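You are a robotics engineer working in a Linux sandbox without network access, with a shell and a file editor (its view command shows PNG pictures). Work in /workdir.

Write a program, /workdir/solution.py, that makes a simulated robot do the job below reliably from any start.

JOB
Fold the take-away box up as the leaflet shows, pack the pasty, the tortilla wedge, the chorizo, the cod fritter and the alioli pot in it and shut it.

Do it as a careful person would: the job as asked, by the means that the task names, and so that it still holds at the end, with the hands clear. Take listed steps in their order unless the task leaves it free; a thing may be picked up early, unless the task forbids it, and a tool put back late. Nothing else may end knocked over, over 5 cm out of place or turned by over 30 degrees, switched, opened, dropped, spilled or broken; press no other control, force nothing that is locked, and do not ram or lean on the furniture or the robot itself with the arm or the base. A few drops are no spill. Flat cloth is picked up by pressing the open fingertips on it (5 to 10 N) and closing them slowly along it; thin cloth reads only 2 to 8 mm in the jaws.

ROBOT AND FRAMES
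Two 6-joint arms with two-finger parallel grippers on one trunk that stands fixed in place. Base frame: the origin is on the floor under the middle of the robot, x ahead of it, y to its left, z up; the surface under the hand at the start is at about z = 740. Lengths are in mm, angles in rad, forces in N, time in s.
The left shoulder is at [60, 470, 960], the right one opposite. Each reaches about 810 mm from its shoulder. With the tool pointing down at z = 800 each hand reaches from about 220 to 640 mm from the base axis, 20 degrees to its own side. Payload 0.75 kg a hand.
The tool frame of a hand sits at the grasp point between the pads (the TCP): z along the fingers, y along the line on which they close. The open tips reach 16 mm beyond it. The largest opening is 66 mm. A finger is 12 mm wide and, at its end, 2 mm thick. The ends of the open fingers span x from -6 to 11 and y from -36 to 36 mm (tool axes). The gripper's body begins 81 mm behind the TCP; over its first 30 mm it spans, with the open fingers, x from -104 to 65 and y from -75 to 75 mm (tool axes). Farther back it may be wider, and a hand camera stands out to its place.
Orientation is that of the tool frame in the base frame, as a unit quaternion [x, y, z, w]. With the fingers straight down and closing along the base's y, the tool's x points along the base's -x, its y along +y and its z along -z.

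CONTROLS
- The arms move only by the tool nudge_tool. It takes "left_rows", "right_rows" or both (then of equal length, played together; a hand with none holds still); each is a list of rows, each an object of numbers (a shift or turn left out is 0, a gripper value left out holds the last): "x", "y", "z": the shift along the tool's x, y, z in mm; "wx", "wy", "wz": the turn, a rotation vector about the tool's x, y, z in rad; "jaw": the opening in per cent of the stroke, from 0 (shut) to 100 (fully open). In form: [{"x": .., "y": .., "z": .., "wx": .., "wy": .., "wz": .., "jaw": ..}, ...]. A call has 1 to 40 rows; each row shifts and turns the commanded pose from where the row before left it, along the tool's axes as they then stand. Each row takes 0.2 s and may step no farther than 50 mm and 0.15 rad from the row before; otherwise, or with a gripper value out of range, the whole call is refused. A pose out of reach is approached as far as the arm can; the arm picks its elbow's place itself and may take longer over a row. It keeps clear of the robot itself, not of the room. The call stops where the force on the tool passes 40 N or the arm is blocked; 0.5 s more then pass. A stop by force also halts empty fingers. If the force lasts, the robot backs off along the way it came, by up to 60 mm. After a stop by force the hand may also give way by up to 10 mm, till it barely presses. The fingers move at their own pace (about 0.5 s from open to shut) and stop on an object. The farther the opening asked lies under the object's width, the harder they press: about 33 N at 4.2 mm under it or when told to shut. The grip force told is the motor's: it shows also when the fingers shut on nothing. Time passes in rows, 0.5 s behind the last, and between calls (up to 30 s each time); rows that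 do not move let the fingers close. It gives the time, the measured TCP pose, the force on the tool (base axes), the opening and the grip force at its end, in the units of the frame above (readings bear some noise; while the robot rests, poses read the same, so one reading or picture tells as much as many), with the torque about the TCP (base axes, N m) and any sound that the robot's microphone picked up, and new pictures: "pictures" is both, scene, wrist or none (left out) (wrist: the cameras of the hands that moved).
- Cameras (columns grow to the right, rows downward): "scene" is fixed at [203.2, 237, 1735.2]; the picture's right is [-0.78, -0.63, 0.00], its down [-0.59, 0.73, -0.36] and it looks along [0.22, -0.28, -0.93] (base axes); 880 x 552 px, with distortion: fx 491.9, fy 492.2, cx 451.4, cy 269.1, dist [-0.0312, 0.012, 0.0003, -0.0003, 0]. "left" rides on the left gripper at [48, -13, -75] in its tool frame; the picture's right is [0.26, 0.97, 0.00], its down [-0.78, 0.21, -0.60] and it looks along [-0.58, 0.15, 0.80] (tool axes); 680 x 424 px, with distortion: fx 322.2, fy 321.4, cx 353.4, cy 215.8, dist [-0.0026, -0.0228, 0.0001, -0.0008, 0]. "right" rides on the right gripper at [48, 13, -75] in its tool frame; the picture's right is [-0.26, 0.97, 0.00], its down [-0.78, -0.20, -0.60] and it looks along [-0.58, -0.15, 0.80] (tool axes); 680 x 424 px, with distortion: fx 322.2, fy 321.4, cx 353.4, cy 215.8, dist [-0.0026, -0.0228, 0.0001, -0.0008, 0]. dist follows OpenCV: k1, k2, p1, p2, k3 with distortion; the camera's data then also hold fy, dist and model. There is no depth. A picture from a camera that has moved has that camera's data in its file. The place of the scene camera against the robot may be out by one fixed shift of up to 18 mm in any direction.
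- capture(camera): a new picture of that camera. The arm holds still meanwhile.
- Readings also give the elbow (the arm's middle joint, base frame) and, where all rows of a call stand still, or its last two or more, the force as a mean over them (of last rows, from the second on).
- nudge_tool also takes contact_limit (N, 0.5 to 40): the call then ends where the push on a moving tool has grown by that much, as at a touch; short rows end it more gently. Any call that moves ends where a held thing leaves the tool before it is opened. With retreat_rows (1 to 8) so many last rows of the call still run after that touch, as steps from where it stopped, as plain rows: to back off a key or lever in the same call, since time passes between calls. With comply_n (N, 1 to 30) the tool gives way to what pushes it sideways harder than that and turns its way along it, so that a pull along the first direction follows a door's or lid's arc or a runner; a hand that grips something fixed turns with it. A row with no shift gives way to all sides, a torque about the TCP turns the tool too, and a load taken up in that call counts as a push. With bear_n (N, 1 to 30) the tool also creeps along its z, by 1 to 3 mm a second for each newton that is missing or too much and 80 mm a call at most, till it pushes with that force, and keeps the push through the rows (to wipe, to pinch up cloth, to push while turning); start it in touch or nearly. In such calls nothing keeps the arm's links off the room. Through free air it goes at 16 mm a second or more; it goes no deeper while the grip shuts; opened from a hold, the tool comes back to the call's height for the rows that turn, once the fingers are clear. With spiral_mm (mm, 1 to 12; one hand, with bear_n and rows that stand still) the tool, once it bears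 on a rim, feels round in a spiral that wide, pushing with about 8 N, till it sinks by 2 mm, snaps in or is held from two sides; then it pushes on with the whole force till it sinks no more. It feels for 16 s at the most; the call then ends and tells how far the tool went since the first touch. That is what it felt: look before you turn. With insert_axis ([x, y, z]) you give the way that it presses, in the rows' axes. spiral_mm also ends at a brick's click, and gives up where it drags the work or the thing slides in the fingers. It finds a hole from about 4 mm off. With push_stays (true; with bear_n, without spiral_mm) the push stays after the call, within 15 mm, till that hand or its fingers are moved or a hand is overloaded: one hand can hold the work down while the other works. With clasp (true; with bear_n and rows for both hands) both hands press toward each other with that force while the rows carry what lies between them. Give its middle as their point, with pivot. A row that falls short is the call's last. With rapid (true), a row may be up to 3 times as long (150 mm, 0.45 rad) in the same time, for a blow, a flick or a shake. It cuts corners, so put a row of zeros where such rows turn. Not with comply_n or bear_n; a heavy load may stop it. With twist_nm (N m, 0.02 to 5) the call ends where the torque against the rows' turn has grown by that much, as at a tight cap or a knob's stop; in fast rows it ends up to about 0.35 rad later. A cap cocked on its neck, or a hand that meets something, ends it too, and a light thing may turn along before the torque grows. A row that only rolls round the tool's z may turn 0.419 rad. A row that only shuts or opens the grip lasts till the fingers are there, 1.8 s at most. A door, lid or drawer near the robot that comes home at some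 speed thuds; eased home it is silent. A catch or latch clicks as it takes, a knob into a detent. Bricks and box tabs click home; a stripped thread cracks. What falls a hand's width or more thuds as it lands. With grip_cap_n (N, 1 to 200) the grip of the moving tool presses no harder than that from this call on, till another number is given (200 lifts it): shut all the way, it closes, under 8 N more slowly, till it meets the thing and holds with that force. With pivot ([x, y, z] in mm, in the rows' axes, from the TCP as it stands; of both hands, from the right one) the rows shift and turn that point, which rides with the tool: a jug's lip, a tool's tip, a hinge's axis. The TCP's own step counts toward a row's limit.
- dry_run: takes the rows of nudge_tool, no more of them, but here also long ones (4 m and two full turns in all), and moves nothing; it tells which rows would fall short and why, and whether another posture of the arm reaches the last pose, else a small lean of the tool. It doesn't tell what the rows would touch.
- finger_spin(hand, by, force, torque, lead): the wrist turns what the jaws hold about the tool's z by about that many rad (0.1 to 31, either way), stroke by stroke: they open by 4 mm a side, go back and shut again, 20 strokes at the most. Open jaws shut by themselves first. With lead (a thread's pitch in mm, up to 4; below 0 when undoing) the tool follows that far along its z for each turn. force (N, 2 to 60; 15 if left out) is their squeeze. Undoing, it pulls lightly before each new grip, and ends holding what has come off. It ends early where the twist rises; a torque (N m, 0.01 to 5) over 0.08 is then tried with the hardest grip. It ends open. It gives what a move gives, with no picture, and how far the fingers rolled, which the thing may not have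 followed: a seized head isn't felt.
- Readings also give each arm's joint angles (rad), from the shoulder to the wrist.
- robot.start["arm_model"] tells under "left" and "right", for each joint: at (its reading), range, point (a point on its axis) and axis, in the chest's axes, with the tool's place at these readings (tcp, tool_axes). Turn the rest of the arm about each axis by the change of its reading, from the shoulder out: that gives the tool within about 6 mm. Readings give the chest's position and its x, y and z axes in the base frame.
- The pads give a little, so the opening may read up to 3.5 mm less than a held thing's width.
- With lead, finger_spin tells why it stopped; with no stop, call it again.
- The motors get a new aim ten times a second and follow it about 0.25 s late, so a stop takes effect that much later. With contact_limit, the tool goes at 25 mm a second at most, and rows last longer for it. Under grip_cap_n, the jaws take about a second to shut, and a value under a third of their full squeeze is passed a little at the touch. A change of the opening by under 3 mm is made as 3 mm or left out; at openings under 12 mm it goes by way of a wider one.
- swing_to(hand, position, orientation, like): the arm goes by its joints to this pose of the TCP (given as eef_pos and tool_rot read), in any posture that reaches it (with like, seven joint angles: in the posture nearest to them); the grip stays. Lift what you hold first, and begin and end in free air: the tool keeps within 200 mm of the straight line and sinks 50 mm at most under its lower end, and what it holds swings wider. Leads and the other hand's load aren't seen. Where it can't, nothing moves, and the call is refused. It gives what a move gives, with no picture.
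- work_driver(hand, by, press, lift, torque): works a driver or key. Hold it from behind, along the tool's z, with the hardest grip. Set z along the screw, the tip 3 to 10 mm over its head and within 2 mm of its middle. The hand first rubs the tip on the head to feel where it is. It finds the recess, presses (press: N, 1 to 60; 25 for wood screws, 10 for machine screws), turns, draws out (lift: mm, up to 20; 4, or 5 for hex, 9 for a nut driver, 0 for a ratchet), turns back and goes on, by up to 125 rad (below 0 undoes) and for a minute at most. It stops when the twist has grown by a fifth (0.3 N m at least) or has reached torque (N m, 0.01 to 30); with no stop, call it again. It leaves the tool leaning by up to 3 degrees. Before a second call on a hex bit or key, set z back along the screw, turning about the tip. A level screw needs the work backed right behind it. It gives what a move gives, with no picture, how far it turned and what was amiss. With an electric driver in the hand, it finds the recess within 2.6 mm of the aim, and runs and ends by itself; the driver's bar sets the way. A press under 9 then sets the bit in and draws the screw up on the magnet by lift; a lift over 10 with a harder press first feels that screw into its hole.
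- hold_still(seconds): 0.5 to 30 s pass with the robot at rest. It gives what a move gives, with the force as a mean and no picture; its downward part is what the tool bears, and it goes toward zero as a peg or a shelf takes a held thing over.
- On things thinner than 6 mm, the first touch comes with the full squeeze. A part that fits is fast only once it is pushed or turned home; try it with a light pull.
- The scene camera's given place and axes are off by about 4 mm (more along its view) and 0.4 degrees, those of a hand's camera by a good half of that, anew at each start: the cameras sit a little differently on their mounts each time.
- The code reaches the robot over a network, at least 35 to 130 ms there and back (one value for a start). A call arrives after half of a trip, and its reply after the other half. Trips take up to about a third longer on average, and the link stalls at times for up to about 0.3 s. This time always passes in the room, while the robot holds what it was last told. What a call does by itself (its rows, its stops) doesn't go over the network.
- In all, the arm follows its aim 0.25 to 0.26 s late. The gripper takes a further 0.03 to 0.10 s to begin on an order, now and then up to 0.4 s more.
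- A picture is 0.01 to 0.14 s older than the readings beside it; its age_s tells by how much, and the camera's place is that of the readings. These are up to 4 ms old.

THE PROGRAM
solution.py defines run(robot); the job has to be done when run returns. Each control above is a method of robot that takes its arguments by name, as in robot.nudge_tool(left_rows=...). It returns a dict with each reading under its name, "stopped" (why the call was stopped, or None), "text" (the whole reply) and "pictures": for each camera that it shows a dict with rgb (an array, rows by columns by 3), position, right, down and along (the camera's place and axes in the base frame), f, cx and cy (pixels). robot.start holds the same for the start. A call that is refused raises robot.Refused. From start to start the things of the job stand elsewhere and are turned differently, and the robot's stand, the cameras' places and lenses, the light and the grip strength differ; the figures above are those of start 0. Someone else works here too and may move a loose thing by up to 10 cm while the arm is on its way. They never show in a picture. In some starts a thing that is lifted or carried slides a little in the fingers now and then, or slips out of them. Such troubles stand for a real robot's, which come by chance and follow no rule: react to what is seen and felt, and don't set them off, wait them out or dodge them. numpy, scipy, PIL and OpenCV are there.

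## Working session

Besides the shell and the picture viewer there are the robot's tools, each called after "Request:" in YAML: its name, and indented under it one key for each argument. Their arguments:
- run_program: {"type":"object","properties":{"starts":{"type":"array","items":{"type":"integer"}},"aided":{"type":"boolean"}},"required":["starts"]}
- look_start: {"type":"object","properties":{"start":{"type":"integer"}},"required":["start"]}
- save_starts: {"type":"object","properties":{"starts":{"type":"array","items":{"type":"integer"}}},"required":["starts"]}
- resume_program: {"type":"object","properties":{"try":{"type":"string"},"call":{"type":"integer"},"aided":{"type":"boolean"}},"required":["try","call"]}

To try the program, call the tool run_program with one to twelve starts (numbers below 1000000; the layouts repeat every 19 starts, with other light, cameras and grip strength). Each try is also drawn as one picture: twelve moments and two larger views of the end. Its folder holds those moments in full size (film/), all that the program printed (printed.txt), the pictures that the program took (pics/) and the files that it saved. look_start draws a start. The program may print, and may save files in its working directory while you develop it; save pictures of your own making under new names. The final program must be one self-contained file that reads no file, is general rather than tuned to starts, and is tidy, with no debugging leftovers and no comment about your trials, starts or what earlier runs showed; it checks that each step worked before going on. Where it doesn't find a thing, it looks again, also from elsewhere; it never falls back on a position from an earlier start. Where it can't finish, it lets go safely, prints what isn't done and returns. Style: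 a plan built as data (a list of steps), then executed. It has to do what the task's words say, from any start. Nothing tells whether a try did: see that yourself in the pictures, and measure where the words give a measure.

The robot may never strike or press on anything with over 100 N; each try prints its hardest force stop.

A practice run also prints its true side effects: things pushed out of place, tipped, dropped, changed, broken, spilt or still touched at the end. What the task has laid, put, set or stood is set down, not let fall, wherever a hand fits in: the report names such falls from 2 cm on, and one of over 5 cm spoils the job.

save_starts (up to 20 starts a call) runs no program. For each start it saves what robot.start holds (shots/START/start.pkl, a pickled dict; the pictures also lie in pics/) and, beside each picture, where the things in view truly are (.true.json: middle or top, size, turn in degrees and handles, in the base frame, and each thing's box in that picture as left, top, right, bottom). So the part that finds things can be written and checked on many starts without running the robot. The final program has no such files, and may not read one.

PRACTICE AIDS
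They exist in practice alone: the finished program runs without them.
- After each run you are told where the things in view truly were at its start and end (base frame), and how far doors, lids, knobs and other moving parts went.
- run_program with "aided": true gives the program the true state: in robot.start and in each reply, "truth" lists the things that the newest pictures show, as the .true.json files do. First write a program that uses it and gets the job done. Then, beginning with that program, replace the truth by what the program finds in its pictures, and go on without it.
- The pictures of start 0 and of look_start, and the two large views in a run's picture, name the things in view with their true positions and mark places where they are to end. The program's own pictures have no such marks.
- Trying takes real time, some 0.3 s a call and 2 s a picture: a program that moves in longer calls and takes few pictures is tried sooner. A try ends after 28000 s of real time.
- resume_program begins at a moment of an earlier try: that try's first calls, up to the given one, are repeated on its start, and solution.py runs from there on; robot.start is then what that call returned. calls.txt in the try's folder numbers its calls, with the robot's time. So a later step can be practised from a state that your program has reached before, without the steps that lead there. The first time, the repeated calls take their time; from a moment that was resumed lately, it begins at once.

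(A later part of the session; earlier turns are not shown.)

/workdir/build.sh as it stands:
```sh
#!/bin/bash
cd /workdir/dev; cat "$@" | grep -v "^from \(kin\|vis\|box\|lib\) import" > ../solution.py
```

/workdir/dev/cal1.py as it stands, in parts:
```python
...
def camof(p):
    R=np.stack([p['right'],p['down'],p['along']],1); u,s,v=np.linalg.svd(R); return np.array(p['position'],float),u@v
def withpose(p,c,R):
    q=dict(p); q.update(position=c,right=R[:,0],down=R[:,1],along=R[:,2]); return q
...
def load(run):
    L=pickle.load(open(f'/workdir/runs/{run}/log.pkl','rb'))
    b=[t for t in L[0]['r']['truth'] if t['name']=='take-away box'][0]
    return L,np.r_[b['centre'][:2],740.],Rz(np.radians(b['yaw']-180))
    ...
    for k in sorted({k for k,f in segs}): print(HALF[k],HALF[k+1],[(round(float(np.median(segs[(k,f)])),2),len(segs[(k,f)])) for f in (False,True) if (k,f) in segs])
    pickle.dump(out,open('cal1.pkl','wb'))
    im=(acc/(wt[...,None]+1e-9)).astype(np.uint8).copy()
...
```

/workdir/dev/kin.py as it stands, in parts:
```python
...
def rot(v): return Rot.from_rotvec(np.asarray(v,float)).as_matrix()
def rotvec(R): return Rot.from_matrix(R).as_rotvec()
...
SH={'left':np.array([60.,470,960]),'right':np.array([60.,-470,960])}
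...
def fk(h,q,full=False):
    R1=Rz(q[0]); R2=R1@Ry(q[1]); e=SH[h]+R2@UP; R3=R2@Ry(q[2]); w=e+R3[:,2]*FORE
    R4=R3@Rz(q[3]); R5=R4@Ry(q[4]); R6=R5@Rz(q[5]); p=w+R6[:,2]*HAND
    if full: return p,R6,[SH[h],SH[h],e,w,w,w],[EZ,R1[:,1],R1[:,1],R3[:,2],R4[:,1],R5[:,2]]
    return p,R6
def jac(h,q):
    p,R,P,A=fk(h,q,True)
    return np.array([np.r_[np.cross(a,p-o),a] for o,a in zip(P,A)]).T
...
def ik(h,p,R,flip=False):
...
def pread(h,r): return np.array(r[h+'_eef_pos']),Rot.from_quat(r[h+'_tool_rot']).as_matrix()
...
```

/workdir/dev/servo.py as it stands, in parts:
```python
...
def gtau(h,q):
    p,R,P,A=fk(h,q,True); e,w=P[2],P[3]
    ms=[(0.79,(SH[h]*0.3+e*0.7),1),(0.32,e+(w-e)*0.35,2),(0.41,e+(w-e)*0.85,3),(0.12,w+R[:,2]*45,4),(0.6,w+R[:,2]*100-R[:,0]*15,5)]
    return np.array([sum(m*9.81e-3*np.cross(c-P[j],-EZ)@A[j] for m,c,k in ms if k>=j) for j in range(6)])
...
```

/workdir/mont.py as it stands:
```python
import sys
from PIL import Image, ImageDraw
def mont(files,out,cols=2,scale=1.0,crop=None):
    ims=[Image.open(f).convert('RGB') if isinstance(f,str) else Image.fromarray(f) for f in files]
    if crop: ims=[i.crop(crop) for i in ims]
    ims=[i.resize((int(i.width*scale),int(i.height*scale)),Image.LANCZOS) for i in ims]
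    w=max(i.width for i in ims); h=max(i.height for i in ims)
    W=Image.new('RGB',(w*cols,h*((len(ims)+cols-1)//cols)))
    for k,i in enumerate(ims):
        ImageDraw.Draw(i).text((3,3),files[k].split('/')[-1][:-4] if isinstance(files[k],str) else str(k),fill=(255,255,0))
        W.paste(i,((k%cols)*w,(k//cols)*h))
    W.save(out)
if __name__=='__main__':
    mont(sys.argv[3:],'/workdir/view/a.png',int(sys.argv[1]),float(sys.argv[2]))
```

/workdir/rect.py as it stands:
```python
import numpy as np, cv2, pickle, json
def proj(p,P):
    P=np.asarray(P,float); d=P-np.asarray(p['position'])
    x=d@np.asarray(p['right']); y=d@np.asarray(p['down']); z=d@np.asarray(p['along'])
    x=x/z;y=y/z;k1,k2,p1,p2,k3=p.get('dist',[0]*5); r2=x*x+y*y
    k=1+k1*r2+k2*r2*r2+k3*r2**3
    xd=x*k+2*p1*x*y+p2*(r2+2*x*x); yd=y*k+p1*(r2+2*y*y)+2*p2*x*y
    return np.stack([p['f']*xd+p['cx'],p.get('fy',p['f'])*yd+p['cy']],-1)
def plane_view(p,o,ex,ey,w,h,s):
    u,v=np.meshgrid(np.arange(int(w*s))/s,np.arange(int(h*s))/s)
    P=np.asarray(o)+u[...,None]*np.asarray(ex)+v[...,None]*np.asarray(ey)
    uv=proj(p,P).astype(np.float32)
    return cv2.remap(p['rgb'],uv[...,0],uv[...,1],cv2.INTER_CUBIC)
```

View /workdir/view/a.png

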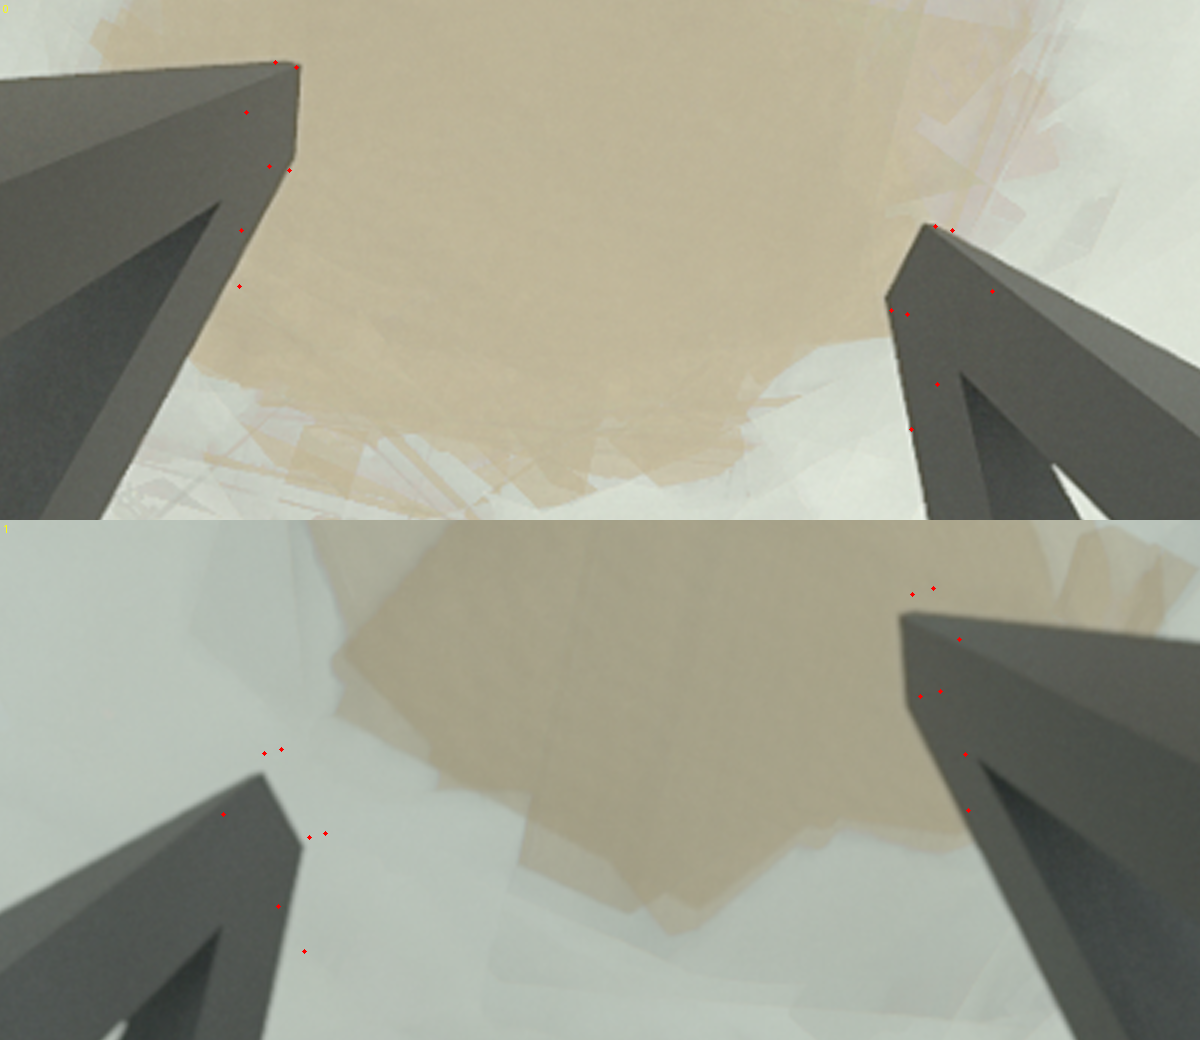

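```bash
cd /workdir/dev; cat > tips.py <<'E'
from cal1 import *
np.set_printoptions(precision=3,suppress=True,linewidth=170)
def pts(g,gap):
    xa,xb,ka,kb,ky,t=g; P=[];T=[];O=[]
    for s in (-1,1):
        y=gap/2
        for L in np.arange(2,34,2.): P.append([xa-ka*L,s*y,16-L]); T.append([-ka,0,-1])
        for f in np.linspace(.15,.85,8): P.append([xa+(xb-xa)*f,s*y,16]); T.append([1,0,0])
        for L in np.arange(2,34,2.): P.append([xb+kb*L,s*(y+t+ky*L),16-L]); T.append([kb,s*ky,-1])
        O+=[[3.5,s*y,0]]*40
    return np.array(P),np.array(T),np.array(O)
D=[]
for s in range(19):
    d=pickle.load(open(f'../shots/{s}/start.pkl','rb'))
    for h in SH:
        p=d['pictures'][h]; P,R=pread(h,d); c,C=camof(p); D.append(dict(h=h,p=p,mc=R.T@(c-P),mR=R.T@C,x=np.zeros(6),gap=d[h+'_finger_gap']))
for h in SH:
    mc=np.mean([d['mc'] for d in D if d['h']==h],0); mR=Rot.from_matrix([d['mR'] for d in D if d['h']==h]).mean().as_matrix(); print(h,mc,np.std([d['mc'] for d in D if d['h']==h],0),rotvec(mR),[d['gap'] for d in D if d['h']==h][:6])
    for d in D:
        if d['h']==h: d['mc'],d['mR']=mc,mR
g=np.array([-1,9,0.3,0.2,0.3,1.]); sig=np.array([1.5,1.5,1.5,.004,.004,.004])
cam=lambda d,x:withpose(d['p'],d['mc']+x[:3],rot(x[3:])@d['mR'])
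for rng,sc in ((16,3),(10,2),(6,1),(3,.5),(3,.3)):
    for d in D:
        P,T,O=pts(g,66); q=cam(d,d['x']); uv=proj(q,P); tg=proj(q,P+T*.1)-uv; n=np.c_[tg[:,1],-tg[:,0]]; n/=np.linalg.norm(n,axis=1)[:,None]; n*=np.sign(((uv-proj(q,O))*n).sum(1))[:,None]
        lum=cv2.GaussianBlur(d['p']['rgb'].astype(np.float32).mean(2),(0,0),.7); s=np.arange(-rng,rng+.01,.25); S=uv[:,None]+n[:,None]*s[None,:,None]
        at=lambda o:map_coordinates(lum,[(S+n[:,None]*o)[...,1],(S+n[:,None]*o)[...,0]],order=1)
        G=(at(.7)-at(-.7))*(at(-3)<55); k=G.argmax(1); d['ok']=G.max(1)>12; d['tgt']=uv+n*s[k][:,None]; d['n']=n
    def r1(g,d,x): return np.r_[(((proj(cam(d,x),pts(g,66)[0])-d['tgt'])*d['n']).sum(1))[d['ok']],x/sig*0.5]
    from scipy.sparse import lil_matrix
    ns=[len(r1(g,d,d['x'])) for d in D]; Sp=lil_matrix((sum(ns),6+6*len(D))); Sp[:,:6]=1; o=0
    for i,n in enumerate(ns): Sp[o:o+n,6+6*i:12+6*i]=1; o+=n
    y=least_squares(lambda y:np.concatenate([r1(y[:6],d,y[6+6*i:12+6*i]) for i,d in enumerate(D)]),np.r_[g,np.concatenate([d['x'] for d in D])],jac_sparsity=Sp,loss='soft_l1',f_scale=sc,x_scale='jac',max_nfev=30)
    g=y.x[:6]
    for i,d in enumerate(D): d['x']=y.x[6+6*i:12+6*i]
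    print(g,np.median(abs(y.fun)))
for h in SH: X=np.array([d['x'] for d in D if d['h']==h]); print(h,X.mean(0),X.std(0))
print([D[i]['x'] for i in (0,1,26,27,32,33)])
E
python3 tips.py
```

```text
left [ 47.649 -12.625 -74.239] [0.191 0.151 0.171] [-0.544 -0.418  1.264] [66.1, 66.0, 66.1, 65.9, 66.0, 66.0]
right [ 47.884  12.543 -75.002] [0.669 0.498 0.142] [-0.448 -0.582  1.76 ] [66.1, 66.0, 66.1, 65.9, 66.0, 66.0]
[-0.981 10.137  0.16   0.254  0.252 -2.662] 0.20635814049162288
[-1.17   9.735  0.17   0.25   0.266 -2.183] 0.1764615378565279
[-1.178  9.696  0.169  0.251  0.261 -2.013] 0.18020341088084313
[-1.19   9.548  0.169  0.253  0.25  -1.431] 0.18059203893435016
[-1.223  9.402  0.169  0.253  0.248 -0.97 ] 0.17325714122002536
left [ 0.395  2.728 -2.286  0.024  0.     0.004] [1.714 0.907 3.234 0.004 0.003 0.003]
right [-0.32  -2.589 -0.325 -0.026  0.    -0.005] [1.734 1.05  2.634 0.004 0.004 0.003]
[array([ 0.487,  3.154, -3.219,  0.025, -0.003,  0.003]), array([ 0.348, -0.647,  1.205, -0.032,  0.003, -0.008]), array([-1.12 ,  3.698, -0.06 ,  0.02 , -0.002,  0.005]), array([-1.376, -3.24 ,  1.591, -0.023, -0.002, -0.003]), array([ 0.639,  3.302, -0.5  ,  0.024,  0.005,  0.002]), array([ 3.5  , -2.062, -3.801, -0.029,  0.006, -0.005])]
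```

```bash
cd /workdir/dev; sed -i 's/xa,xb,ka,kb,ky,t=g;/xa,xb,ka,kb,ky,t,kp,y0=g;/; s/y=gap\/2$/y=gap\/2+y0/; s/P.append(\[xa-ka\*L,s\*y,16-L\]); T.append(\[-ka,0,-1\])/P.append([xa-ka*L,s*(y+kp*L),16-L]); T.append([-ka,s*kp,-1])/; s/0.3,0.2,0.3,1.\])/0.2,0.25,0.3,.5,0.05,0])/; s/6+6\*len/8+6*len/; s/Sp\[:,:6\]/Sp[:,:8]/; s/6+6\*i:12+6\*i/8+6*i:14+6*i/g; s/y\[:6\]/y[:8]/; s/y.x\[:6\]/y.x[:8]/' tips.py; python3 tips.py | tail -6
```

```text
[-0.632  8.821  0.356  0.211  0.396  3.111  0.097 -0.343] 0.07869024683971527
[-0.593  8.89   0.356  0.209  0.405  2.988  0.097 -0.369] 0.05790074105456927
[-0.586  8.9    0.354  0.21   0.401  2.943  0.096 -0.405] 0.03761867885745372
left [ 0.374  0.139 -0.591 -0.001 -0.    -0.001] [1.94  1.172 3.157 0.002 0.002 0.002]
right [-0.363  0.     1.349 -0.001 -0.    -0.   ] [2.007 1.144 2.604 0.002 0.002 0.003]
[array([ 0.555,  0.638, -1.602,  0.001, -0.004, -0.002]), array([ 0.525,  2.334,  3.209, -0.002, -0.   , -0.002]), array([-1.39 ,  1.311,  1.424, -0.003,  0.   ,  0.   ]), array([-1.578, -0.849,  3.135,  0.001, -0.   ,  0.002]), array([ 0.837,  0.943,  1.248,  0.   ,  0.002, -0.002]), array([ 3.897,  0.832, -1.78 , -0.002,  0.002,  0.   ])]
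```

```bash
cd /workdir/dev
cat > arm.py <<'E'
"""Folds the take-away box, packs the five foods in it and shuts it."""
import cv2
import numpy as np
from scipy.ndimage import map_coordinates
from scipy.optimize import least_squares
from scipy.spatial.transform import Rotation

# ---------------------------------------------------------------- geometry

EX, EY, EZ = np.eye(3)
TABLE = 740.0
rad = np.radians


class Trouble(Exception):
    """A step can't be done."""


def vec(*v):
    return np.array(v, float)


def unit(v):
    return np.asarray(v, float) / np.linalg.norm(v)


def turn(v):
    return cv2.Rodrigues(np.asarray(v, float))[0]


def turn_vector(R):
    return Rotation.from_matrix(R).as_rotvec()


def rx(a):
    c, s = np.cos(a), np.sin(a)
    return np.array([[1, 0, 0], [0, c, -s], [0, s, c]])


def ry(a):
    c, s = np.cos(a), np.sin(a)
    return np.array([[c, 0, s], [0, 1, 0], [-s, 0, c]])


def rz(a):
    c, s = np.cos(a), np.sin(a)
    return np.array([[c, -s, 0], [s, c, 0], [0, 0, 1]])


def wrap(a):
    return (a + np.pi) % (2 * np.pi) - np.pi


def axes(z, y):
    """Tool axes with the fingers along z, closing as nearly along y as may be."""
    z = unit(z)
    y = unit(np.asarray(y, float) - z * np.dot(y, z))
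    return np.stack([np.cross(y, z), y, z], 1)


def hand(closing, lean=0.0, toward=0.0):
    """Tool axes, in degrees: pointing down and closing along one bearing, then pointed toward another."""
    upright = axes(-EZ, rz(rad(closing)) @ EX)
    return turn(-(rz(rad(toward)) @ EY) * rad(lean)) @ upright


# ---------------------------------------------------------------- the arms

JOINT_RANGE = np.array([[-3.054, 3.054], [-1.815, 1.2217], [0.035, 3.107],
                        [-3.054, 3.054], [-1.8326, 2.199], [-3.054, 3.054]])
UPPER_ARM, FOREARM, WRIST_TO_TCP = vec(59.55, 0, 300), 300.0, 199.7
OPEN = 66.0


def fingertip(finger, gap):
    """Middle of a fingertip's inner edge in the tool frame; finger is -1, 1, or 0 for the point between."""
    return vec(4.2, finger * max(gap / 2 - 0.4, 0), 16)


class Arm:
    """One arm: its kinematics, how it differs from its readings, and how it trails its command."""

    def __init__(self, side, reply):
        self.side = side
        model = reply["arm_model"][side]
        self.shoulder = vec(*model["point"][1]) + np.round(reply["chest position"], -1)
        self.signs = vec(-1, 1, 1, -1, 1, -1) if side == "left" else np.ones(6)
        self.errors = np.zeros(15)  # joint offsets, shift of the base, shift and turn of the camera
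        self.bias = np.zeros(6)
        self.read(reply)
        self.command = self.forward(self.q)

    def read(self, reply):
        self.gap = reply[self.side + "_finger_gap"]
        self.force = vec(*reply[self.side + "_wrist_force"])
        R = Rotation.from_quat(reply[self.side + "_tool_rot"]).as_matrix()
        listed = vec(*reply[self.side + "_joint angles"])[[0, 1, 3, 4, 5, 6]] * self.signs
        q = self.inverse(vec(*reply[self.side + "_eef_pos"]), R, listed[4] < 0)
        self.q = q if q is not None and np.abs(q - listed).max() < 0.03 else listed

    def chain(self, q):
        """Points on the six axes, their directions, and the tool's pose."""
        waist = rz(q[0])
        upper = waist @ ry(q[1])
        fore = upper @ ry(q[2])
        rolled = fore @ rz(q[3])
        R = rolled @ ry(q[4]) @ rz(q[5])
        elbow = self.shoulder + upper @ UPPER_ARM
        wrist = elbow + fore[:, 2] * FOREARM
        points = [self.shoulder, self.shoulder, elbow, wrist, wrist, wrist]
        directions = [EZ, waist[:, 1], waist[:, 1], fore[:, 2], rolled[:, 1], R[:, 2]]
        return points, directions, wrist + R[:, 2] * WRIST_TO_TCP, R

    def forward(self, q):
        return self.chain(q)[2:]

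    def inverse(self, p, R, flipped=False):
        w = p - R[:, 2] * WRIST_TO_TCP - self.shoulder
        length, crook = np.linalg.norm(UPPER_ARM), np.arctan2(UPPER_ARM[0], UPPER_ARM[2])
        cosine = (w @ w - length ** 2 - FOREARM ** 2) / (2 * length * FOREARM)
        if abs(cosine) > 1:
            return None
        bend = np.arccos(cosine)
        q0 = np.arctan2(w[1], w[0])
        q1 = (np.arctan2(np.hypot(w[0], w[1]), w[2]) - crook
              - np.arctan2(FOREARM * np.sin(bend), length + FOREARM * cosine))
        M = (rz(q0) @ ry(q1 + bend + crook)).T @ R
        q3, q4, q5 = np.arctan2(M[1, 2], M[0, 2]), np.arccos(np.clip(M[2, 2], -1, 1)), np.arctan2(M[2, 1], -M[2, 0])
        if flipped:
            q3, q4, q5 = wrap(q3 + np.pi), -q4, wrap(q5 + np.pi)
        return vec(q0, q1, bend + crook, q3, q4, q5)

    def pose(self, q=None, errors=None):
        """Where the tool truly is at these readings."""
        e = self.errors if errors is None else errors
        p, R = self.forward((self.q if q is None else q) + e[:6])
        return p + e[6:9], R

    def point(self, local):
        p, R = self.pose()
        return p + R @ local

    def solve(self, p, R):
        """The readings that put the tool truly there, or None where the joints can't do it."""
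        q = self.inverse(p - self.errors[6:9], R)
        if q is None:
            return None
        q = q - self.errors[:6]
        inside = np.minimum(q - JOINT_RANGE[:, 0], JOINT_RANGE[:, 1] - q).min() > 0.04
        return q if inside and q[2] > 0.35 and q[4] > 0.12 else None

    def lag(self, q):
        """Reading minus command, per joint, while it turns forward and while it turns backward."""
        points, directions, _, R = self.chain(q)
        elbow, wrist = points[2], points[3]
        masses = [(0.79, 0.3 * self.shoulder + 0.7 * elbow), (0.73, 0.37 * elbow + 0.63 * wrist),
                  (0.72, wrist + 91 * R[:, 2] - 12 * R[:, 0])]
        out = np.cross(directions[1], EZ)
        shoulder_load = sum(m * (c - self.shoulder) @ out for m, c in masses) * 9.81e-3
        elbow_load = sum(m * (c - elbow) @ out for m, c in masses[1:]) * 9.81e-3
        return (vec(-3.5, 3.5, -3.5, -3, -4, -3) / 1000,
                vec(3.5, 5 * max(shoulder_load, 2.5), 6 * max(elbow_load, 1), 3, 4, 3) / 1000)

    def commands(self, path):
        """Joint commands under which the soft joints run along this path, and the lag left at its end."""
        ahead, behind = self.lag(self.q)
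        now = self.inverse(*self.command)
        lag = self.q - now - self.bias if now is not None else (ahead + behind) / 2
        share = np.clip((behind - lag) / (behind - ahead), 0, 1)
        out, last = [], self.q
        for q in path:
            share = np.clip(share + (q - last) / 0.004, 0, 1)
            ahead, behind = self.lag(q)
            out.append(q - self.bias - behind + share * (behind - ahead))
            last = q
        return out, share

    def rows(self, commands, gaps):
        p, R = self.command
        out = []
        for q, gap in zip(commands, gaps):
            P, Q = self.forward(q)
            row = dict(zip(("x", "y", "z", "wx", "wy", "wz"), map(float, np.r_[R.T @ (P - p), turn_vector(R.T @ Q)])))
            if gap is not None:
                row["jaw"] = float(np.clip(gap / OPEN * 100, 0, 100))
            out.append(row)
            p, R = P, Q
        return out
E
cat > ctl.py <<'E'


class Rig:
    """The robot: moves its arms and takes its pictures."""

    def __init__(self, robot):
        self.robot = robot
        self.arms = {side: Arm(side, robot.start) for side in ("left", "right")}
        self.left, self.right = self.arms.values()
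        self.reply = robot.start

    def call(self, name, **arguments):
        self.reply = getattr(self.robot, name)(**arguments)
        for arm in self.arms.values():
            arm.read(self.reply)
        return self.reply

    def play(self, arm, path, gaps, free=False, **options):
        """Runs along a path of joint readings, a row for each. Tells whether it got through."""
        for first in range(0, len(path), 40):
            commands, share = arm.commands(path[first:first + 40])
            rows = arm.rows(commands, gaps[first:first + 40])
            reply = self.call("nudge_tool", **{arm.side + "_rows": rows}, **options)
            if reply["stopped"] or any("out of reach" in key for key in reply):
                print("stop:", reply["stopped"] or [v for k, v in reply.items() if "out of reach" in k])
                arm.command, arm.bias = arm.forward(arm.q), np.zeros(6)
                return False
            arm.command = arm.forward(commands[-1])
            if free:
                miss = arm.q - path[first:first + 40][-1]
                arm.bias += 0.4 * miss * (np.abs(share - 0.5) > 0.49)
        return True

    def line(self, arm, poses, step=20.0, free=False, **options):
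        """Moves the tool straight through poses, each (point, axes, point's place in the tool frame, opening)."""
        p, R = arm.pose()
        path, gaps = [], []
        for target, Q, local, gap in poses:
            start, swing = p + R @ local, turn_vector(R.T @ Q)
            count = int(np.ceil(max(np.linalg.norm(target - start) / step, np.linalg.norm(swing) * 150 / step,
                                    np.linalg.norm(swing) / 0.11, 1)))
            for t in np.arange(1, count + 1) / count:
                S = R @ turn(swing * t)
                q = arm.solve(start + (target - start) * t - S @ local, S)
                if q is None:
                    raise Trouble(f"the {arm.side} hand can't reach {np.round(target)}")
                path.append(q)
                gaps.append(gap)
            p, R = target - Q @ local, Q
        return self.play(arm, path, gaps, free, **options)

    def travel(self, arm, target, R, local, gap=None):
        """Goes through free air, joint by joint evenly."""
        goal = arm.solve(target - R @ local, R)
        if goal is None:
            raise Trouble(f"the {arm.side} hand can't reach {np.round(target)}")
        change = goal - arm.q
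        count = int(np.ceil(max(np.abs(change[:3]).sum() / 0.07, np.abs(change[3:]).sum() / 0.09, 1)))
        path = [arm.q + change * t for t in np.arange(1, count + 1) / count]
        return self.play(arm, path, [gap] * count, True)

    def settle(self, arm, target, R, local, within=1.2):
        for _ in range(3):
            if np.linalg.norm(arm.point(local) - target) < within:
                break
            self.line(arm, [(target, R, local, None)], free=True)

    def picture(self, camera):
        return self.robot.capture(camera=camera)["pictures"][camera]
E
cat > dbg.py <<'E'

import pickle, os
np.set_printoptions(precision=1,suppress=True,linewidth=200)
SHORT={'right side':'sideN','left side':'sideF','right front ear':'earNf','left front ear':'earFf','right back ear':'earNb','left back ear':'earFb','front wall':'front','wall top':'top','inner wall':'inner','back wall':'back','lid':'lid','right lid wing':'wingN','left lid wing':'wingF','lid flap':'flap'}
class Spy:
    """Logs each call; keeps the latest truth."""
    def __init__(s,robot,start=None):
        s.r=robot; s.start=start or robot.start; s.Refused=robot.Refused; s.log=[]; s.ang={}; s.n=0; s.box=None; s.things={}; s.see(robot.start)
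    def see(s,r):
        s.fresh={}
        for t in r.get('truth',[]):
            s.things[t['name']]=t
            if t['name']=='take-away box': s.box=t
            if 'now' in t and t['name'][14:] in SHORT: s.ang[SHORT[t['name'][14:]]]=s.fresh[SHORT[t['name'][14:]]]=t['now']
        if 'sound' in r or 'heard' in r.get('text',''): print('   SOUND',[l for l in r['text'].split('\n') if 'sound' in l or 'heard' in l])
    def __getattr__(s,name):
        def f(**k):
            r=getattr(s.r,name)(**k); s.n+=1; s.see(r); s.log.append((name,k,{a:b for a,b in r.items() if a!='pictures'})); return r
        return f
    def frame(s): return np.r_[s.box['centre'][:2],TABLE],rz(rad(s.box['yaw']-180))
    def state(s): return (f"#{s.n} box {[int(x) for x in s.box['centre']]} y{s.box['yaw']:.0f} t{s.box['tilt']:.0f} " if s.box else f'#{s.n} ')+' '.join(f"{k}={v:.0f}{'' if k in s.fresh else '?'}" for k,v in s.ang.items() if abs(v)>0.6)
def checkpoint(spy,rig,name,extra=None):
    pickle.dump(dict(n=spy.n,arms=rig.arms and {k:a.__dict__ for k,a in rig.arms.items()},ang=spy.ang,extra=extra),open(f'ck_{name}.pkl','wb')); print('CHECKPOINT',name,spy.n)
def begin(robot,ck=None,start=0):
    spy=Spy(robot)
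    if 'arm_model' not in robot.start: spy.start=dict(robot.start,arm_model=pickle.load(open('/workdir/shots/0/start.pkl','rb'))['arm_model'])
    rig=Rig(spy); extra=None
    if ck:
        d=pickle.load(open('/workdir/runs/'+ck,'rb')); spy.n=d['n']; spy.ang={**d['ang'],**spy.ang}; extra=d['extra']
        for k,a in d['arms'].items(): rig.arms[k].__dict__.update(a)
    elif start is not None:
        for k,e in pickle.load(open('/workdir/dev/errs.pkl','rb'))[start].items(): rig.arms[k].errors=e
    return spy,rig,extra
E
cat > cal3.py <<'E'
from cal1 import *
np.set_printoptions(precision=3,suppress=True,linewidth=170)
out=pickle.load(open('cal1.pkl','rb'))
src=open('tips.py').read(); exec(src[src.index('def pts'):src.index('D=[]')])
g=np.array([-0.586,8.9,0.354,0.21,0.401,2.943,0.096,-0.405]); res={}
M={'left':(np.array([47.649,-12.625,-74.239]),rot([-0.544,-0.418,1.264])),'right':(np.array([47.884,12.543,-75.002]),rot([-0.448,-0.582,1.76]))}
for run in out:
  L,Bc,BR=load(run); st=int(run.split('start')[1]); res[st]={}
  for h in SH:
    Fs=[F for F in out[run] if F['h']==h and np.median(abs(F['res']))<0.6]
    ps=[e['r']['pictures'][h] for e in L if e['tag']=='cal '+h]; p=ps[0]; mc,mR=M[h]
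    lum=cv2.GaussianBlur(np.median([a['rgb'].mean(2) for a in ps],0).astype(np.float32),(0,0),.7)
    cam=lambda x:withpose(p,mc+x[:3],rot(x[3:])@mR); x=np.zeros(6); P,T,O=pts(g,66); sig=np.array([2.5,2.5,2.5,.003,.003,.003])
    for rng in (16,8,3):
        q=cam(x); uv=proj(q,P); tg=proj(q,P+T*.1)-uv; n=np.c_[tg[:,1],-tg[:,0]]; n/=np.linalg.norm(n,axis=1)[:,None]; n*=np.sign(((uv-proj(q,O))*n).sum(1))[:,None]
        s=np.arange(-rng,rng+.01,.25); S=uv[:,None]+n[:,None]*s[None,:,None]
        at=lambda o:map_coordinates(lum,[(S+n[:,None]*o)[...,1],(S+n[:,None]*o)[...,0]],order=1)
        G=(at(.7)-at(-.7))*(at(-3)<55); ok=G.max(1)>12; tgt=uv+n*s[G.argmax(1)][:,None]
        tip=lambda x:(((proj(cam(x),P)-tgt)*n).sum(1))[ok]
        x=least_squares(lambda x:np.r_[tip(x),x/sig*.3],x,loss='soft_l1',f_scale=.5,x_scale=sig).x
    for F in Fs: F['qq']=ik(h,*pread(h,F['e']))
    def r(e):
        o=[]
        for F in Fs:
            Pp,R=fk(h,F['qq']+e[:6]); c=Pp+e[6:9]+R@(mc+e[9:12]); o.append(((proj(withpose(p,c,R@rot(e[12:])@mR),F['Q'][::4])-F['tgt'][::4])*F['nn'][::4]).sum(1)*.3)
        return np.r_[np.concatenate(o),tip(e[9:])*2,e/SG]
    SG=np.r_[[.02,.01,.01,.04,.04,.04],[6,6,6],sig]
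    e=least_squares(r,np.r_[np.zeros(9),x],x_scale=SG,loss='soft_l1').x; res[st][h]=e
    print(st,h,x,'\n',e,np.std(r(e)[:-100])/.3,np.std(tip(e[9:])))
pickle.dump(res,open('errs.pkl','wb'))
E
python3 cal3.py
cat > e1.py <<'E'
def run(robot):
    spy,rig,_=begin(robot); L=rig.left
    B,BR=spy.frame(); W=lambda *v:B+BR@vec(*v)
    def say(tag): 
        print(tag,spy.state(),'gap',L.gap,'F',L.force,'gf',rig.reply['left_gripper_force'],'in',BR.T@(L.point(fingertip(1,L.gap))-B),'out',BR.T@(L.point(fingertip(-1,L.gap))-B))
    try:
        H=lambda a:BR@ry(rad(a))@hand(0)   # +y finger is inner; a>0 leans the body inward
        inner=fingertip(1,66)
        rig.travel(rig.right,vec(330,-30,860),hand(150,50,75),fingertip(0,66),66)
        rig.travel(L,W(-83,0,40),H(-2.6),inner,66); say('above')
        rig.line(L,[(W(-83,0,10),H(-2.6),inner,66)],step=8,free=True); rig.settle(L,W(-83,0,10),H(-2.6),inner); say('near')
        rig.line(L,[(W(-83,0,0),H(-2.6),inner,66)],step=3); say('down')
        checkpoint(spy,rig,'down')
        rig.line(L,[(W(-83.5,0,0),H(-2.6),fingertip(1,62),0)]*6,grip_cap_n=4); say('pinch')
        for a in (0,3,6,10,15,20):
            rig.line(L,[(W(-84,0,0),H(a),fingertip(1,L.gap),None)],step=3,pictures='both'); say(f'a={a}')
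        rig.line(L,[(W(-84,0,0),H(20),fingertip(1,L.gap),66)],step=3); say('open')
        rig.line(L,[(W(-84,0,80),H(20),fingertip(1,L.gap),66)],pictures='both'); say('up')
    finally: pickle.dump(spy.log,open('log.pkl','wb'))
E
../build.sh arm.py ctl.py dbg.py e1.py
```

```text
0 left [ 0.542  0.679 -1.592  0.002 -0.004 -0.001] 
 [ 0.006 -0.004 -0.    -0.015  0.003 -0.03  -1.409 -0.057 -0.339  0.724  0.671 -1.483  0.002 -0.007 -0.001] 0.8999184925315712 0.13337807419575326
0 right [ 0.514  2.384  3.181 -0.002 -0.    -0.001] 
 [-0.008  0.005  0.     0.022 -0.     0.042  1.341 -1.52   4.198  0.588  2.597  3.309 -0.001 -0.002 -0.   ] 0.9980233542166339 0.16529432761633334
13 left [-1.373  1.408  1.391 -0.002  0.     0.001] 
 [-0.011  0.005  0.011  0.04  -0.022 -0.055  1.907 -0.477  6.026 -1.182  1.333  1.502 -0.003 -0.003  0.001] 1.4638909309603627 0.14876912874487722
13 right [-1.449 -1.011  3.021 -0.    -0.002  0.001] 
 [-0.007 -0.001 -0.003  0.033  0.035 -0.034  7.232 -2.805  3.417 -1.318 -0.712  3.17   0.002 -0.004  0.002] 1.4688836486297965 0.1529339499757794
16 left [ 0.777  1.039  1.16   0.001  0.004 -0.002] 
 [-0.019  0.003 -0.005  0.031  0.036  0.007  7.747  2.885  0.548  0.92   1.066  1.216  0.002  0.002 -0.001] 0.7124607206057408 0.14829556768276766
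16 right [ 3.984  0.886 -1.712 -0.001  0.001  0.001] 
 [-0.     0.008 -0.003 -0.019  0.008 -0.024 -2.802  2.914  3.674  4.201  0.903 -1.573 -0.001 -0.002  0.001] 0.8230376174751303 0.1606099548348103
```

Request:
run_program:
  starts: [0]
  aided: true

```text
start 0: the program ran to its end; ended at 37 s after 15 calls; force stops 0; side effects: none; picture: runs/007_start0/film.png
truly, at the start (base frame, mm): take-away box middle [458.0, 229.0, 741.0], turned 180.0 degrees; pasty middle [328.0, -305.0, 754.0], turned -86.0 degrees; take-away box inside top [458.0, 227.0, 743.0], turned 180.0 degrees; tortilla wedge middle [390.0, -305.0, 757.0], turned -90.0 degrees; chorizo middle [452.0, -305.0, 756.0], turned -96.0 degrees; cod fritter middle [510.0, -305.0, 758.0], turned -82.0 degrees; alioli pot middle [572.0, -305.0, 759.0], turned -90.0 degrees; black order tray middle [450.0, -305.0, 746.0], turned -90.0 degrees; take-away box right back ear middle [338.0, 104.0, 741.0], turned to 0.0 degrees (shut 90.0, open 0.0); take-away box right lid wing middle [347.0, -20.0, 741.0], turned to 0.0 degrees (shut 90.0, open 0.0); take-away box lid flap middle [458.0, -133.0, 741.0], turned to 0.0 degrees (shut 90.0, open 0.0); take-away box back wall middle [458.0, 103.0, 741.0], turned to -0.0 degrees (shut 90.0, open 0.0); take-away box lid middle [458.0, -17.0, 741.0], turned to 0.0 degrees (shut 90.0, open 0.0); take-away box right side middle [338.0, 229.0, 741.0], turned to 0.0 degrees (shut 90.0, open 0.0); take-away box left lid wing middle [569.0, -21.0, 741.0], turned to 0.0 degrees (shut 90.0, open 0.0); take-away box left back ear middle [578.0, 104.0, 741.0], turned to 0.0 degrees (shut 90.0, open 0.0)
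truly, at the end (base frame, mm): take-away box middle [489.0, 220.0, 742.0], turned 179.0 degrees; pasty middle [328.0, -305.0, 754.0], turned -86.0 degrees; take-away box inside top [488.0, 218.0, 743.0], turned 179.0 degrees; tortilla wedge middle [390.0, -305.0, 757.0], turned -90.0 degrees; chorizo middle [452.0, -305.0, 756.0], turned -96.0 degrees; cod fritter middle [510.0, -305.0, 758.0], turned -82.0 degrees; alioli pot middle [572.0, -305.0, 759.0], turned -90.0 degrees; take-away box right side middle [368.0, 222.0, 742.0], turned to 0.8 degrees (shut 90.0, open 0.0); take-away box right lid wing middle [373.0, -28.0, 742.0], turned to 0.0 degrees (shut 90.0, open 0.0); take-away box right front ear middle [370.0, 350.0, 742.0], turned to 0.0 degrees (shut 90.0, open 0.0); take-away box right back ear middle [366.0, 97.0, 742.0], turned to 0.0 degrees (shut 90.0, open 0.0); take-away box lid middle [484.0, -26.0, 741.0], turned to 0.0 degrees (shut 90.0, open 0.0); take-away box front wall middle [491.0, 346.0, 742.0], turned to 0.1 degrees (shut 90.0, open 0.0); take-away box back wall middle [486.0, 94.0, 741.0], turned to -0.0 degrees (shut 90.0, open 0.0); take-away box lid flap middle [482.0, -142.0, 741.0], turned to 0.0 degrees (shut 90.0, open 0.0); take-away box wall top middle [491.0, 373.0, 742.0], turned to 0.0 degrees (shut 90.0, open 0.0)
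truly, parts that move: take-away box right back ear turns from 90 (shut) to 0 (open) degrees: 0 at the start, 0 to 0 on the way, 0 at the end; take-away box right lid wing turns from 90 (shut) to 0 (open) degrees: 0 at the start, 0 to 0 on the way, 0 at the end; take-away box lid flap turns from 90 (shut) to 0 (open) degrees: 0 at the start, 0 to 0 on the way, 0 at the end; take-away box back wall turns from 90 (shut) to 0 (open) degrees: -0 at the start, -0 to -0 on the way, -0 at the end; take-away box lid turns from 90 (shut) to 0 (open) degrees: 0 at the start, 0 to 0 on the way, 0 at the end; take-away box right side turns from 90 (shut) to 0 (open) degrees: 0 at the start, 0 to 0.8 on the way, 0.8 at the end; take-away box left lid wing turns from 90 (shut) to 0 (open) degrees: 0 at the start, 0 to 0 on the way, 0 at the end; take-away box left back ear turns from 90 (shut) to 0 (open) degrees: 0 at the start, 0 to 0 on the way, 0 at the end
above #3 box [458, 229, 741] y180 t0  gap 66.1 F [ 7.1 -6.3 -3.9] gf 0.0 in [-79.8  -4.8  47.6] out [-145.    -4.6   43.9]
near #5 box [458, 229, 741] y180 t0  gap 66.1 F [-5.   5.4  2.6] gf 0.0 in [-83.9   0.3  10.4] out [-149.1    0.1    7.5]
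down #6 box [459, 229, 741] y180 t0  gap 65.8 F [-6.9  5.9  9.8] gf 0.0 in [-81.1  -3.1   3.7] out [-146.    -2.8    0.5]
CHECKPOINT down 6
pinch #7 box [459, 228, 741] y180 t0  gap 61.0 F [-3.4  1.6 11.1] gf 3.5 in [-82.6  -3.3   3.6] out [-142.8   -3.     0.6]
a=0 #8 box [463, 228, 741] y180 t0 sideN=1 gap 54.3 F [-7.7  5.4  5.8] gf 2.0 in [-86.2  -3.4   3.7] out [-139.7   -3.1    3.5]
a=3 #9 box [463, 228, 741] y180 t0 sideN=1 gap 40.9 F [-5.6  3.6  2. ] gf 0.1 in [-89.3  -3.7   3.7] out [-129.3   -3.6    5.6]
a=6 #10 box [462, 228, 741] y180 t0 sideN=1 gap 22.4 F [-5.7  3.6  3.6] gf 0.0 in [-92.2  -4.1   3.7] out [-113.7   -3.9    5.9]
a=10 #11 box [462, 228, 741] y180 t0 sideN=1 gap 0.0 F [-7.4  6.1  3.2] gf 13.9 in [-93.2  -2.3   3.8] out [-93.2  -2.3   3.8]
a=15 #12 box [464, 227, 741] y180 t0 sideN=1 gap 0.0 F [-10.2   5.3   8. ] gf 14.3 in [-85.5  -4.8   3.6] out [-85.5  -4.8   3.6]
a=20 #13 box [465, 227, 741] y179 t0 sideN=1 gap 0.0 F [-6.7  3.6  5.2] gf 14.7 in [-83.9  -5.9   3.6] out [-83.9  -5.9   3.6]
open #14 box [487, 220, 741] y179 t0 sideN=1 gap 62.7 F [-9.9  2.5 28. ] gf 0.1 in [-58.8 -12.2   4. ] out [-117.   -12.    25.2]
up #15 box [489, 220, 742] y179 t0 sideN=1 gap 65.8 F [ 7.5 -5.6 -3.5] gf 0.0 in [-82.1  -1.2  82. ] out [-143.3   -0.9  103.9]
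```

```bash
cd /workdir; ls runs/007_start0/pics | tr '\n' ' '; python3 mont.py 2 0.9 runs/007_start0/pics/00[9]_left.png runs/007_start0/pics/010_left.png
```

```text
000_left.json 000_left.png 000_right.json 000_right.png 000_scene.json 000_scene.png 011_left.json 011_left.png 011_scene.json 011_scene.png 012_left.json 012_left.png 012_scene.json 012_scene.png 013_left.json 013_left.png 013_scene.json 013_scene.png 014_left.json 014_left.png 014_scene.json 014_scene.png 015_left.json 015_left.png 015_scene.json 015_scene.png 016_left.json 016_left.png 016_scene.json 016_scene.png 018_left.json 018_left.png 018_scene.json 018_scene.png Traceback (most recent call last):
  File "/workdir/mont.py", line 14, in <module>
    mont(sys.argv[3:],'/workdir/view/a.png',int(sys.argv[1]),float(sys.argv[2]))
    ~~~~^^^^^^^^^^^^^^^^^^^^^^^^^^^^^^^^^^^^^^^^^^^^^^^^^^^^^^^^^^^^^^^^^^^^^^^^
  File "/workdir/mont.py", line 4, in mont
    ims=[Image.open(f).convert('RGB') if isinstance(f,str) else Image.fromarray(f) for f in files]
         ~~~~~~~~~~^^^
    fp = builtins.open(filename, "rb")
FileNotFoundError: [Errno 2] No such file or directory: 'runs/007_start0/pics/00[9]_left.png'
```

View /workdir/view/a.png

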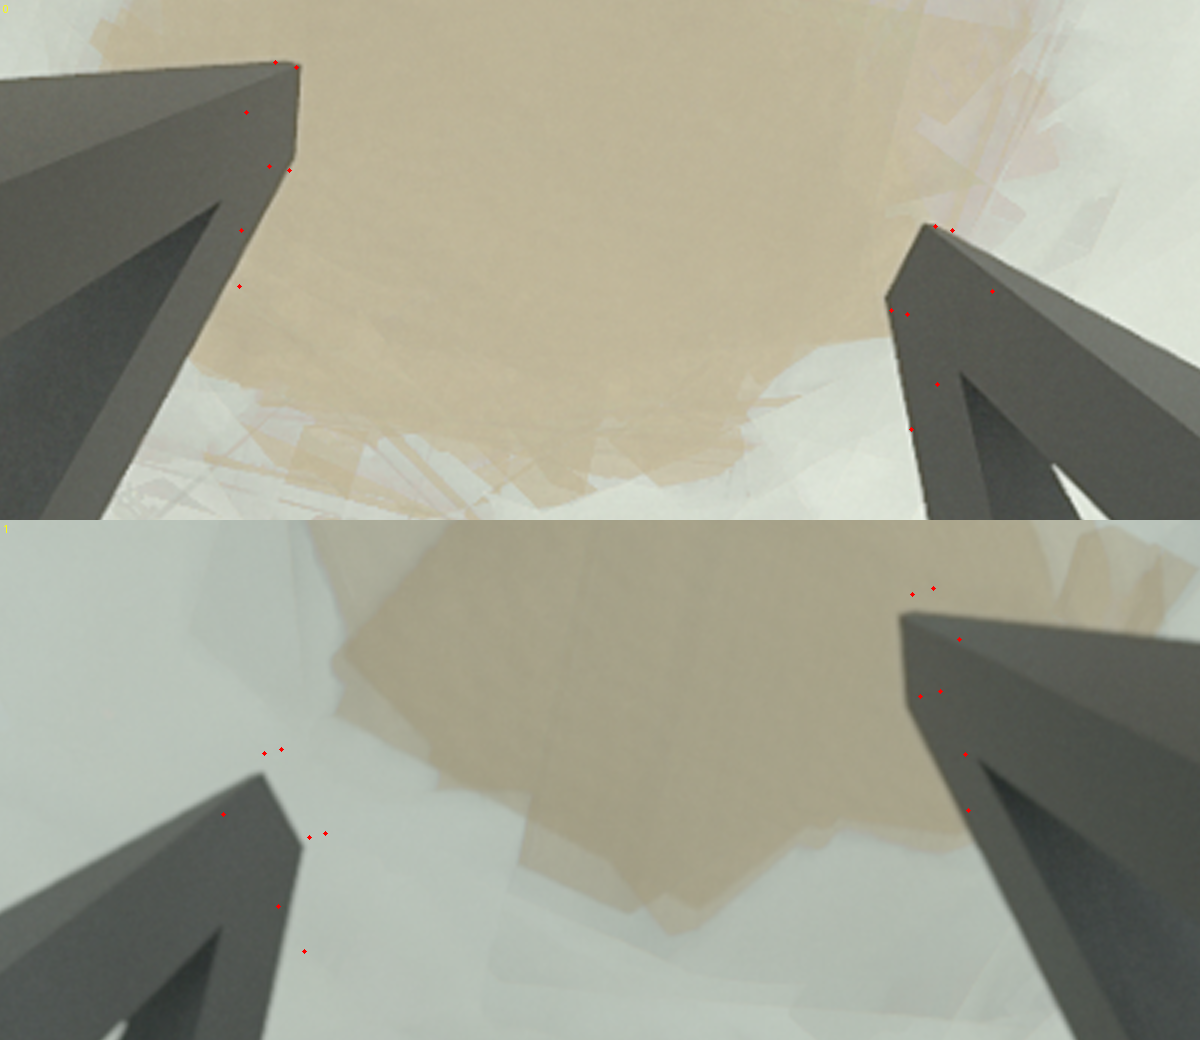

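```bash
cd /workdir/dev; cat > servo2.py <<'E'
from cal1 import *
from servo import gtau
np.set_printoptions(precision=2,suppress=True,linewidth=200)
data=[]
for run in ['006_start0','004_start0','004_start13','004_start16']:
    L=pickle.load(open(f'../runs/{run}/log.pkl','rb'))
    for h in SH:
        seq=[]
        for i,e in enumerate(L):
            if e['tag'] in('ramp','cal '+h) and (h=='left' or e['tag']!='ramp'):
                p0,R0=L[i-1]['cmd'][h]; p,R=e['cmd'][h]; n=2 if e['tag']=='ramp' else 40
                C=np.array([ik(h,p0+(p-p0)*t,R0@rot(rotvec(R0.T@R)*t)) for t in np.linspace(0,1,n)])
                seq.append((C,np.array([gtau(h,c) for c in C]),ik(h,*pread(h,L[i-1]['r'])),pread(h,e['r']),jac(h,C[-1]),ik(h,*pread(h,e['r']))))
        if seq: data.append((run,h,seq))
def res(x,h,seq):
    o=[]
    for C,G,q0,(P,R),J,qe in seq:
        q=q0.copy()
        for c,g in zip(C,G):
            lo=np.array([-x[0],x[1]+x[2]*g[1],x[5]+x[6]*g[2],-x[9]+x[12]*g[3],-x[10]+x[13]*g[4],-x[11]])/1e3; hi=np.array([x[0],x[3]+x[4]*g[1],x[7]+x[8]*g[2],x[9]+x[12]*g[3],x[10]+x[13]*g[4],x[11]])/1e3
            q=np.clip(q,c+lo,c+hi)
        d=J@(qe-q); o.append(np.r_[d[:3],d[3:]*200])
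    return np.array(o)
x0=np.array([3.5,3.5,0,0,5,-3.5,0,0,6,3,4,3,0,0.])
for run,h,seq in data:
    o=least_squares(lambda x:np.r_[res(x,h,seq).ravel(),(x-x0)*.1],x0,diff_step=1e-3,loss='soft_l1',max_nfev=15)
    print(run,h,'\n ',o.x,'\n  before',res(x0,h,seq).std(0),'after',res(o.x,h,seq).std(0),res(o.x,h,seq).mean(0))
    if run=='006_start0': print(res(o.x,h,seq)[:32].T.round(1))
E
python3 servo2.py
```

```text
006_start0 left 
  [ 3.26  2.95  0.22  5.22  4.18 -5.11  0.96 -1.23  5.96  2.65  3.72  1.92 14.68  0.09] 
  before [0.64 0.62 0.55 0.66 0.56 0.57] after [0.51 0.56 0.45 0.53 0.5  0.52] [ 0.08  0.1  -0.    0.08  0.02  0.  ]
[[-0.7  1.3  0.6  0.8  0.9  0.3 -0.1 -0.   0.2  0.1 -0.6 -0.9 -0.3  0.3 -0.  -0.4 -0.3 -0.   0.2  0.1 -0.2 -0.   0.7  0.4  0.2  0.5 -0.2 -0.2  0.3  0.3 -0.2  0.7]
 [ 0.5 -0.3  1.3  0.3 -0.4  0.1 -0.3  0.4  0.1  0.8  0.6 -0.2 -0.5 -0.2  0.2 -0.1 -0.4 -0.5  0.2  0.5 -0.   0.1 -0.2 -0.5 -0.3 -0.2 -0.3  0.4 -0.4  0.7  0.2 -0. ]
 [-0.2  0.1 -0.5 -1.  -0.9  0.3  0.7  0.5  0.5 -0.  -0.7 -0.9  0.9  0.8  0.1  0.  -0.1 -0.2 -0.5  0.   0.7  0.3  0.3  0.7 -0.   0.4 -0.7  0.  -0.1  0.4  0.7  0.5]
 [ 0.2 -0.9  0.2  0.4 -0.1 -0.7 -1.2 -0.2 -0.4  0.2 -0.1 -0.3  0.6 -0.  -0.6  0.7  0.5  0.3 -0.4 -0.6 -0.  -0.6  0.7 -0.3  0.1 -0.2 -0.6  0.1  0.4  0.2  0.8  0.2]
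 [ 0.2 -0.9 -0.3  0.1  0.4  0.3  0.2 -0.7 -0.5  0.4  0.1  0.4 -0.1 -0.   0.   0.5 -0.7  0.4  0.  -0.5  0.3 -0.6  0.1 -0.5 -0.9 -0.8 -0.4 -0.2  0.4  0.4  0.5  0.5]
 [ 0.7 -0.2  0.1 -0.8 -0.   0.7 -0.2  0.   0.5 -0.5  0.4  0.5 -0.2 -1.   0.3 -0.5 -0.4 -0.8  0.1 -0.7  0.5 -0.3  0.5 -0.3  0.1 -0.3  0.4 -0.8  0.4 -0.4  0.4  0.7]]
004_start0 left 
  [  1.18   1.07   0.56   4.76   3.94 -10.93   3.4   -2.19   6.21   4.43   3.9    3.96   8.57   0.07] 
  before [1.02 1.74 0.92 0.64 0.61 0.91] after [0.76 1.35 0.63 0.47 0.43 0.69] [-0.12  0.03 -0.02 -0.11 -0.   -0.21]
004_start0 right 
  [ 0.01  2.79  0.64  0.46  4.78 -6.21  1.96 -2.82  5.27  6.3   4.32  3.1   9.27 -0.62] 
  before [1.85 2.26 1.69 1.14 0.79 0.76] after [1.33 1.08 0.8  0.59 0.55 0.59] [-0.21  0.11  0.09 -0.49 -0.07 -0.04]
004_start13 left 
  [ 0.95 -1.88  0.81  0.85  4.68 -3.05  0.88 -0.89  5.82  3.78  5.66  2.96  9.61  6.95] 
  before [1.47 2.05 1.08 0.82 0.79 0.67] after [1.   1.47 1.06 0.55 0.42 0.5 ] [-0.22  0.16  0.1  -0.01  0.04 -0.04]
004_start13 right 
  [  0.78   1.97   0.99  -8.51   5.08 -13.45   5.68   0.51   3.61   3.86   4.71   4.02   4.    -1.38] 
  before [1.72 1.83 4.59 1.41 1.06 0.79] after [1.53 1.05 1.34 0.43 0.34 0.49] [-0.3  -0.01  0.18  0.1  -0.04  0.12]
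004_start16 left 
  [ 1.81  0.1   0.75  6.47  3.85 -2.98  0.81 -2.88  5.53  5.21  2.92  3.58 11.31  8.42] 
  before [1.41 1.48 1.09 0.81 0.9  0.81] after [1.12 0.89 0.68 0.5  0.41 0.78] [-0.23 -0.08 -0.06 -0.37  0.11 -0.58]
004_start16 right 
  [ 0.69 -2.45  1.02  4.5   4.15 -4.24  1.44  4.34  2.95  2.76  3.31  6.37  8.14  0.82] 
  before [1.8  1.37 0.87 0.9  0.69 0.99] after [1.22 0.73 0.44 0.54 0.42 0.53] [-0.39  0.38  0.06 -0.38 -0.16 -0.09]
```

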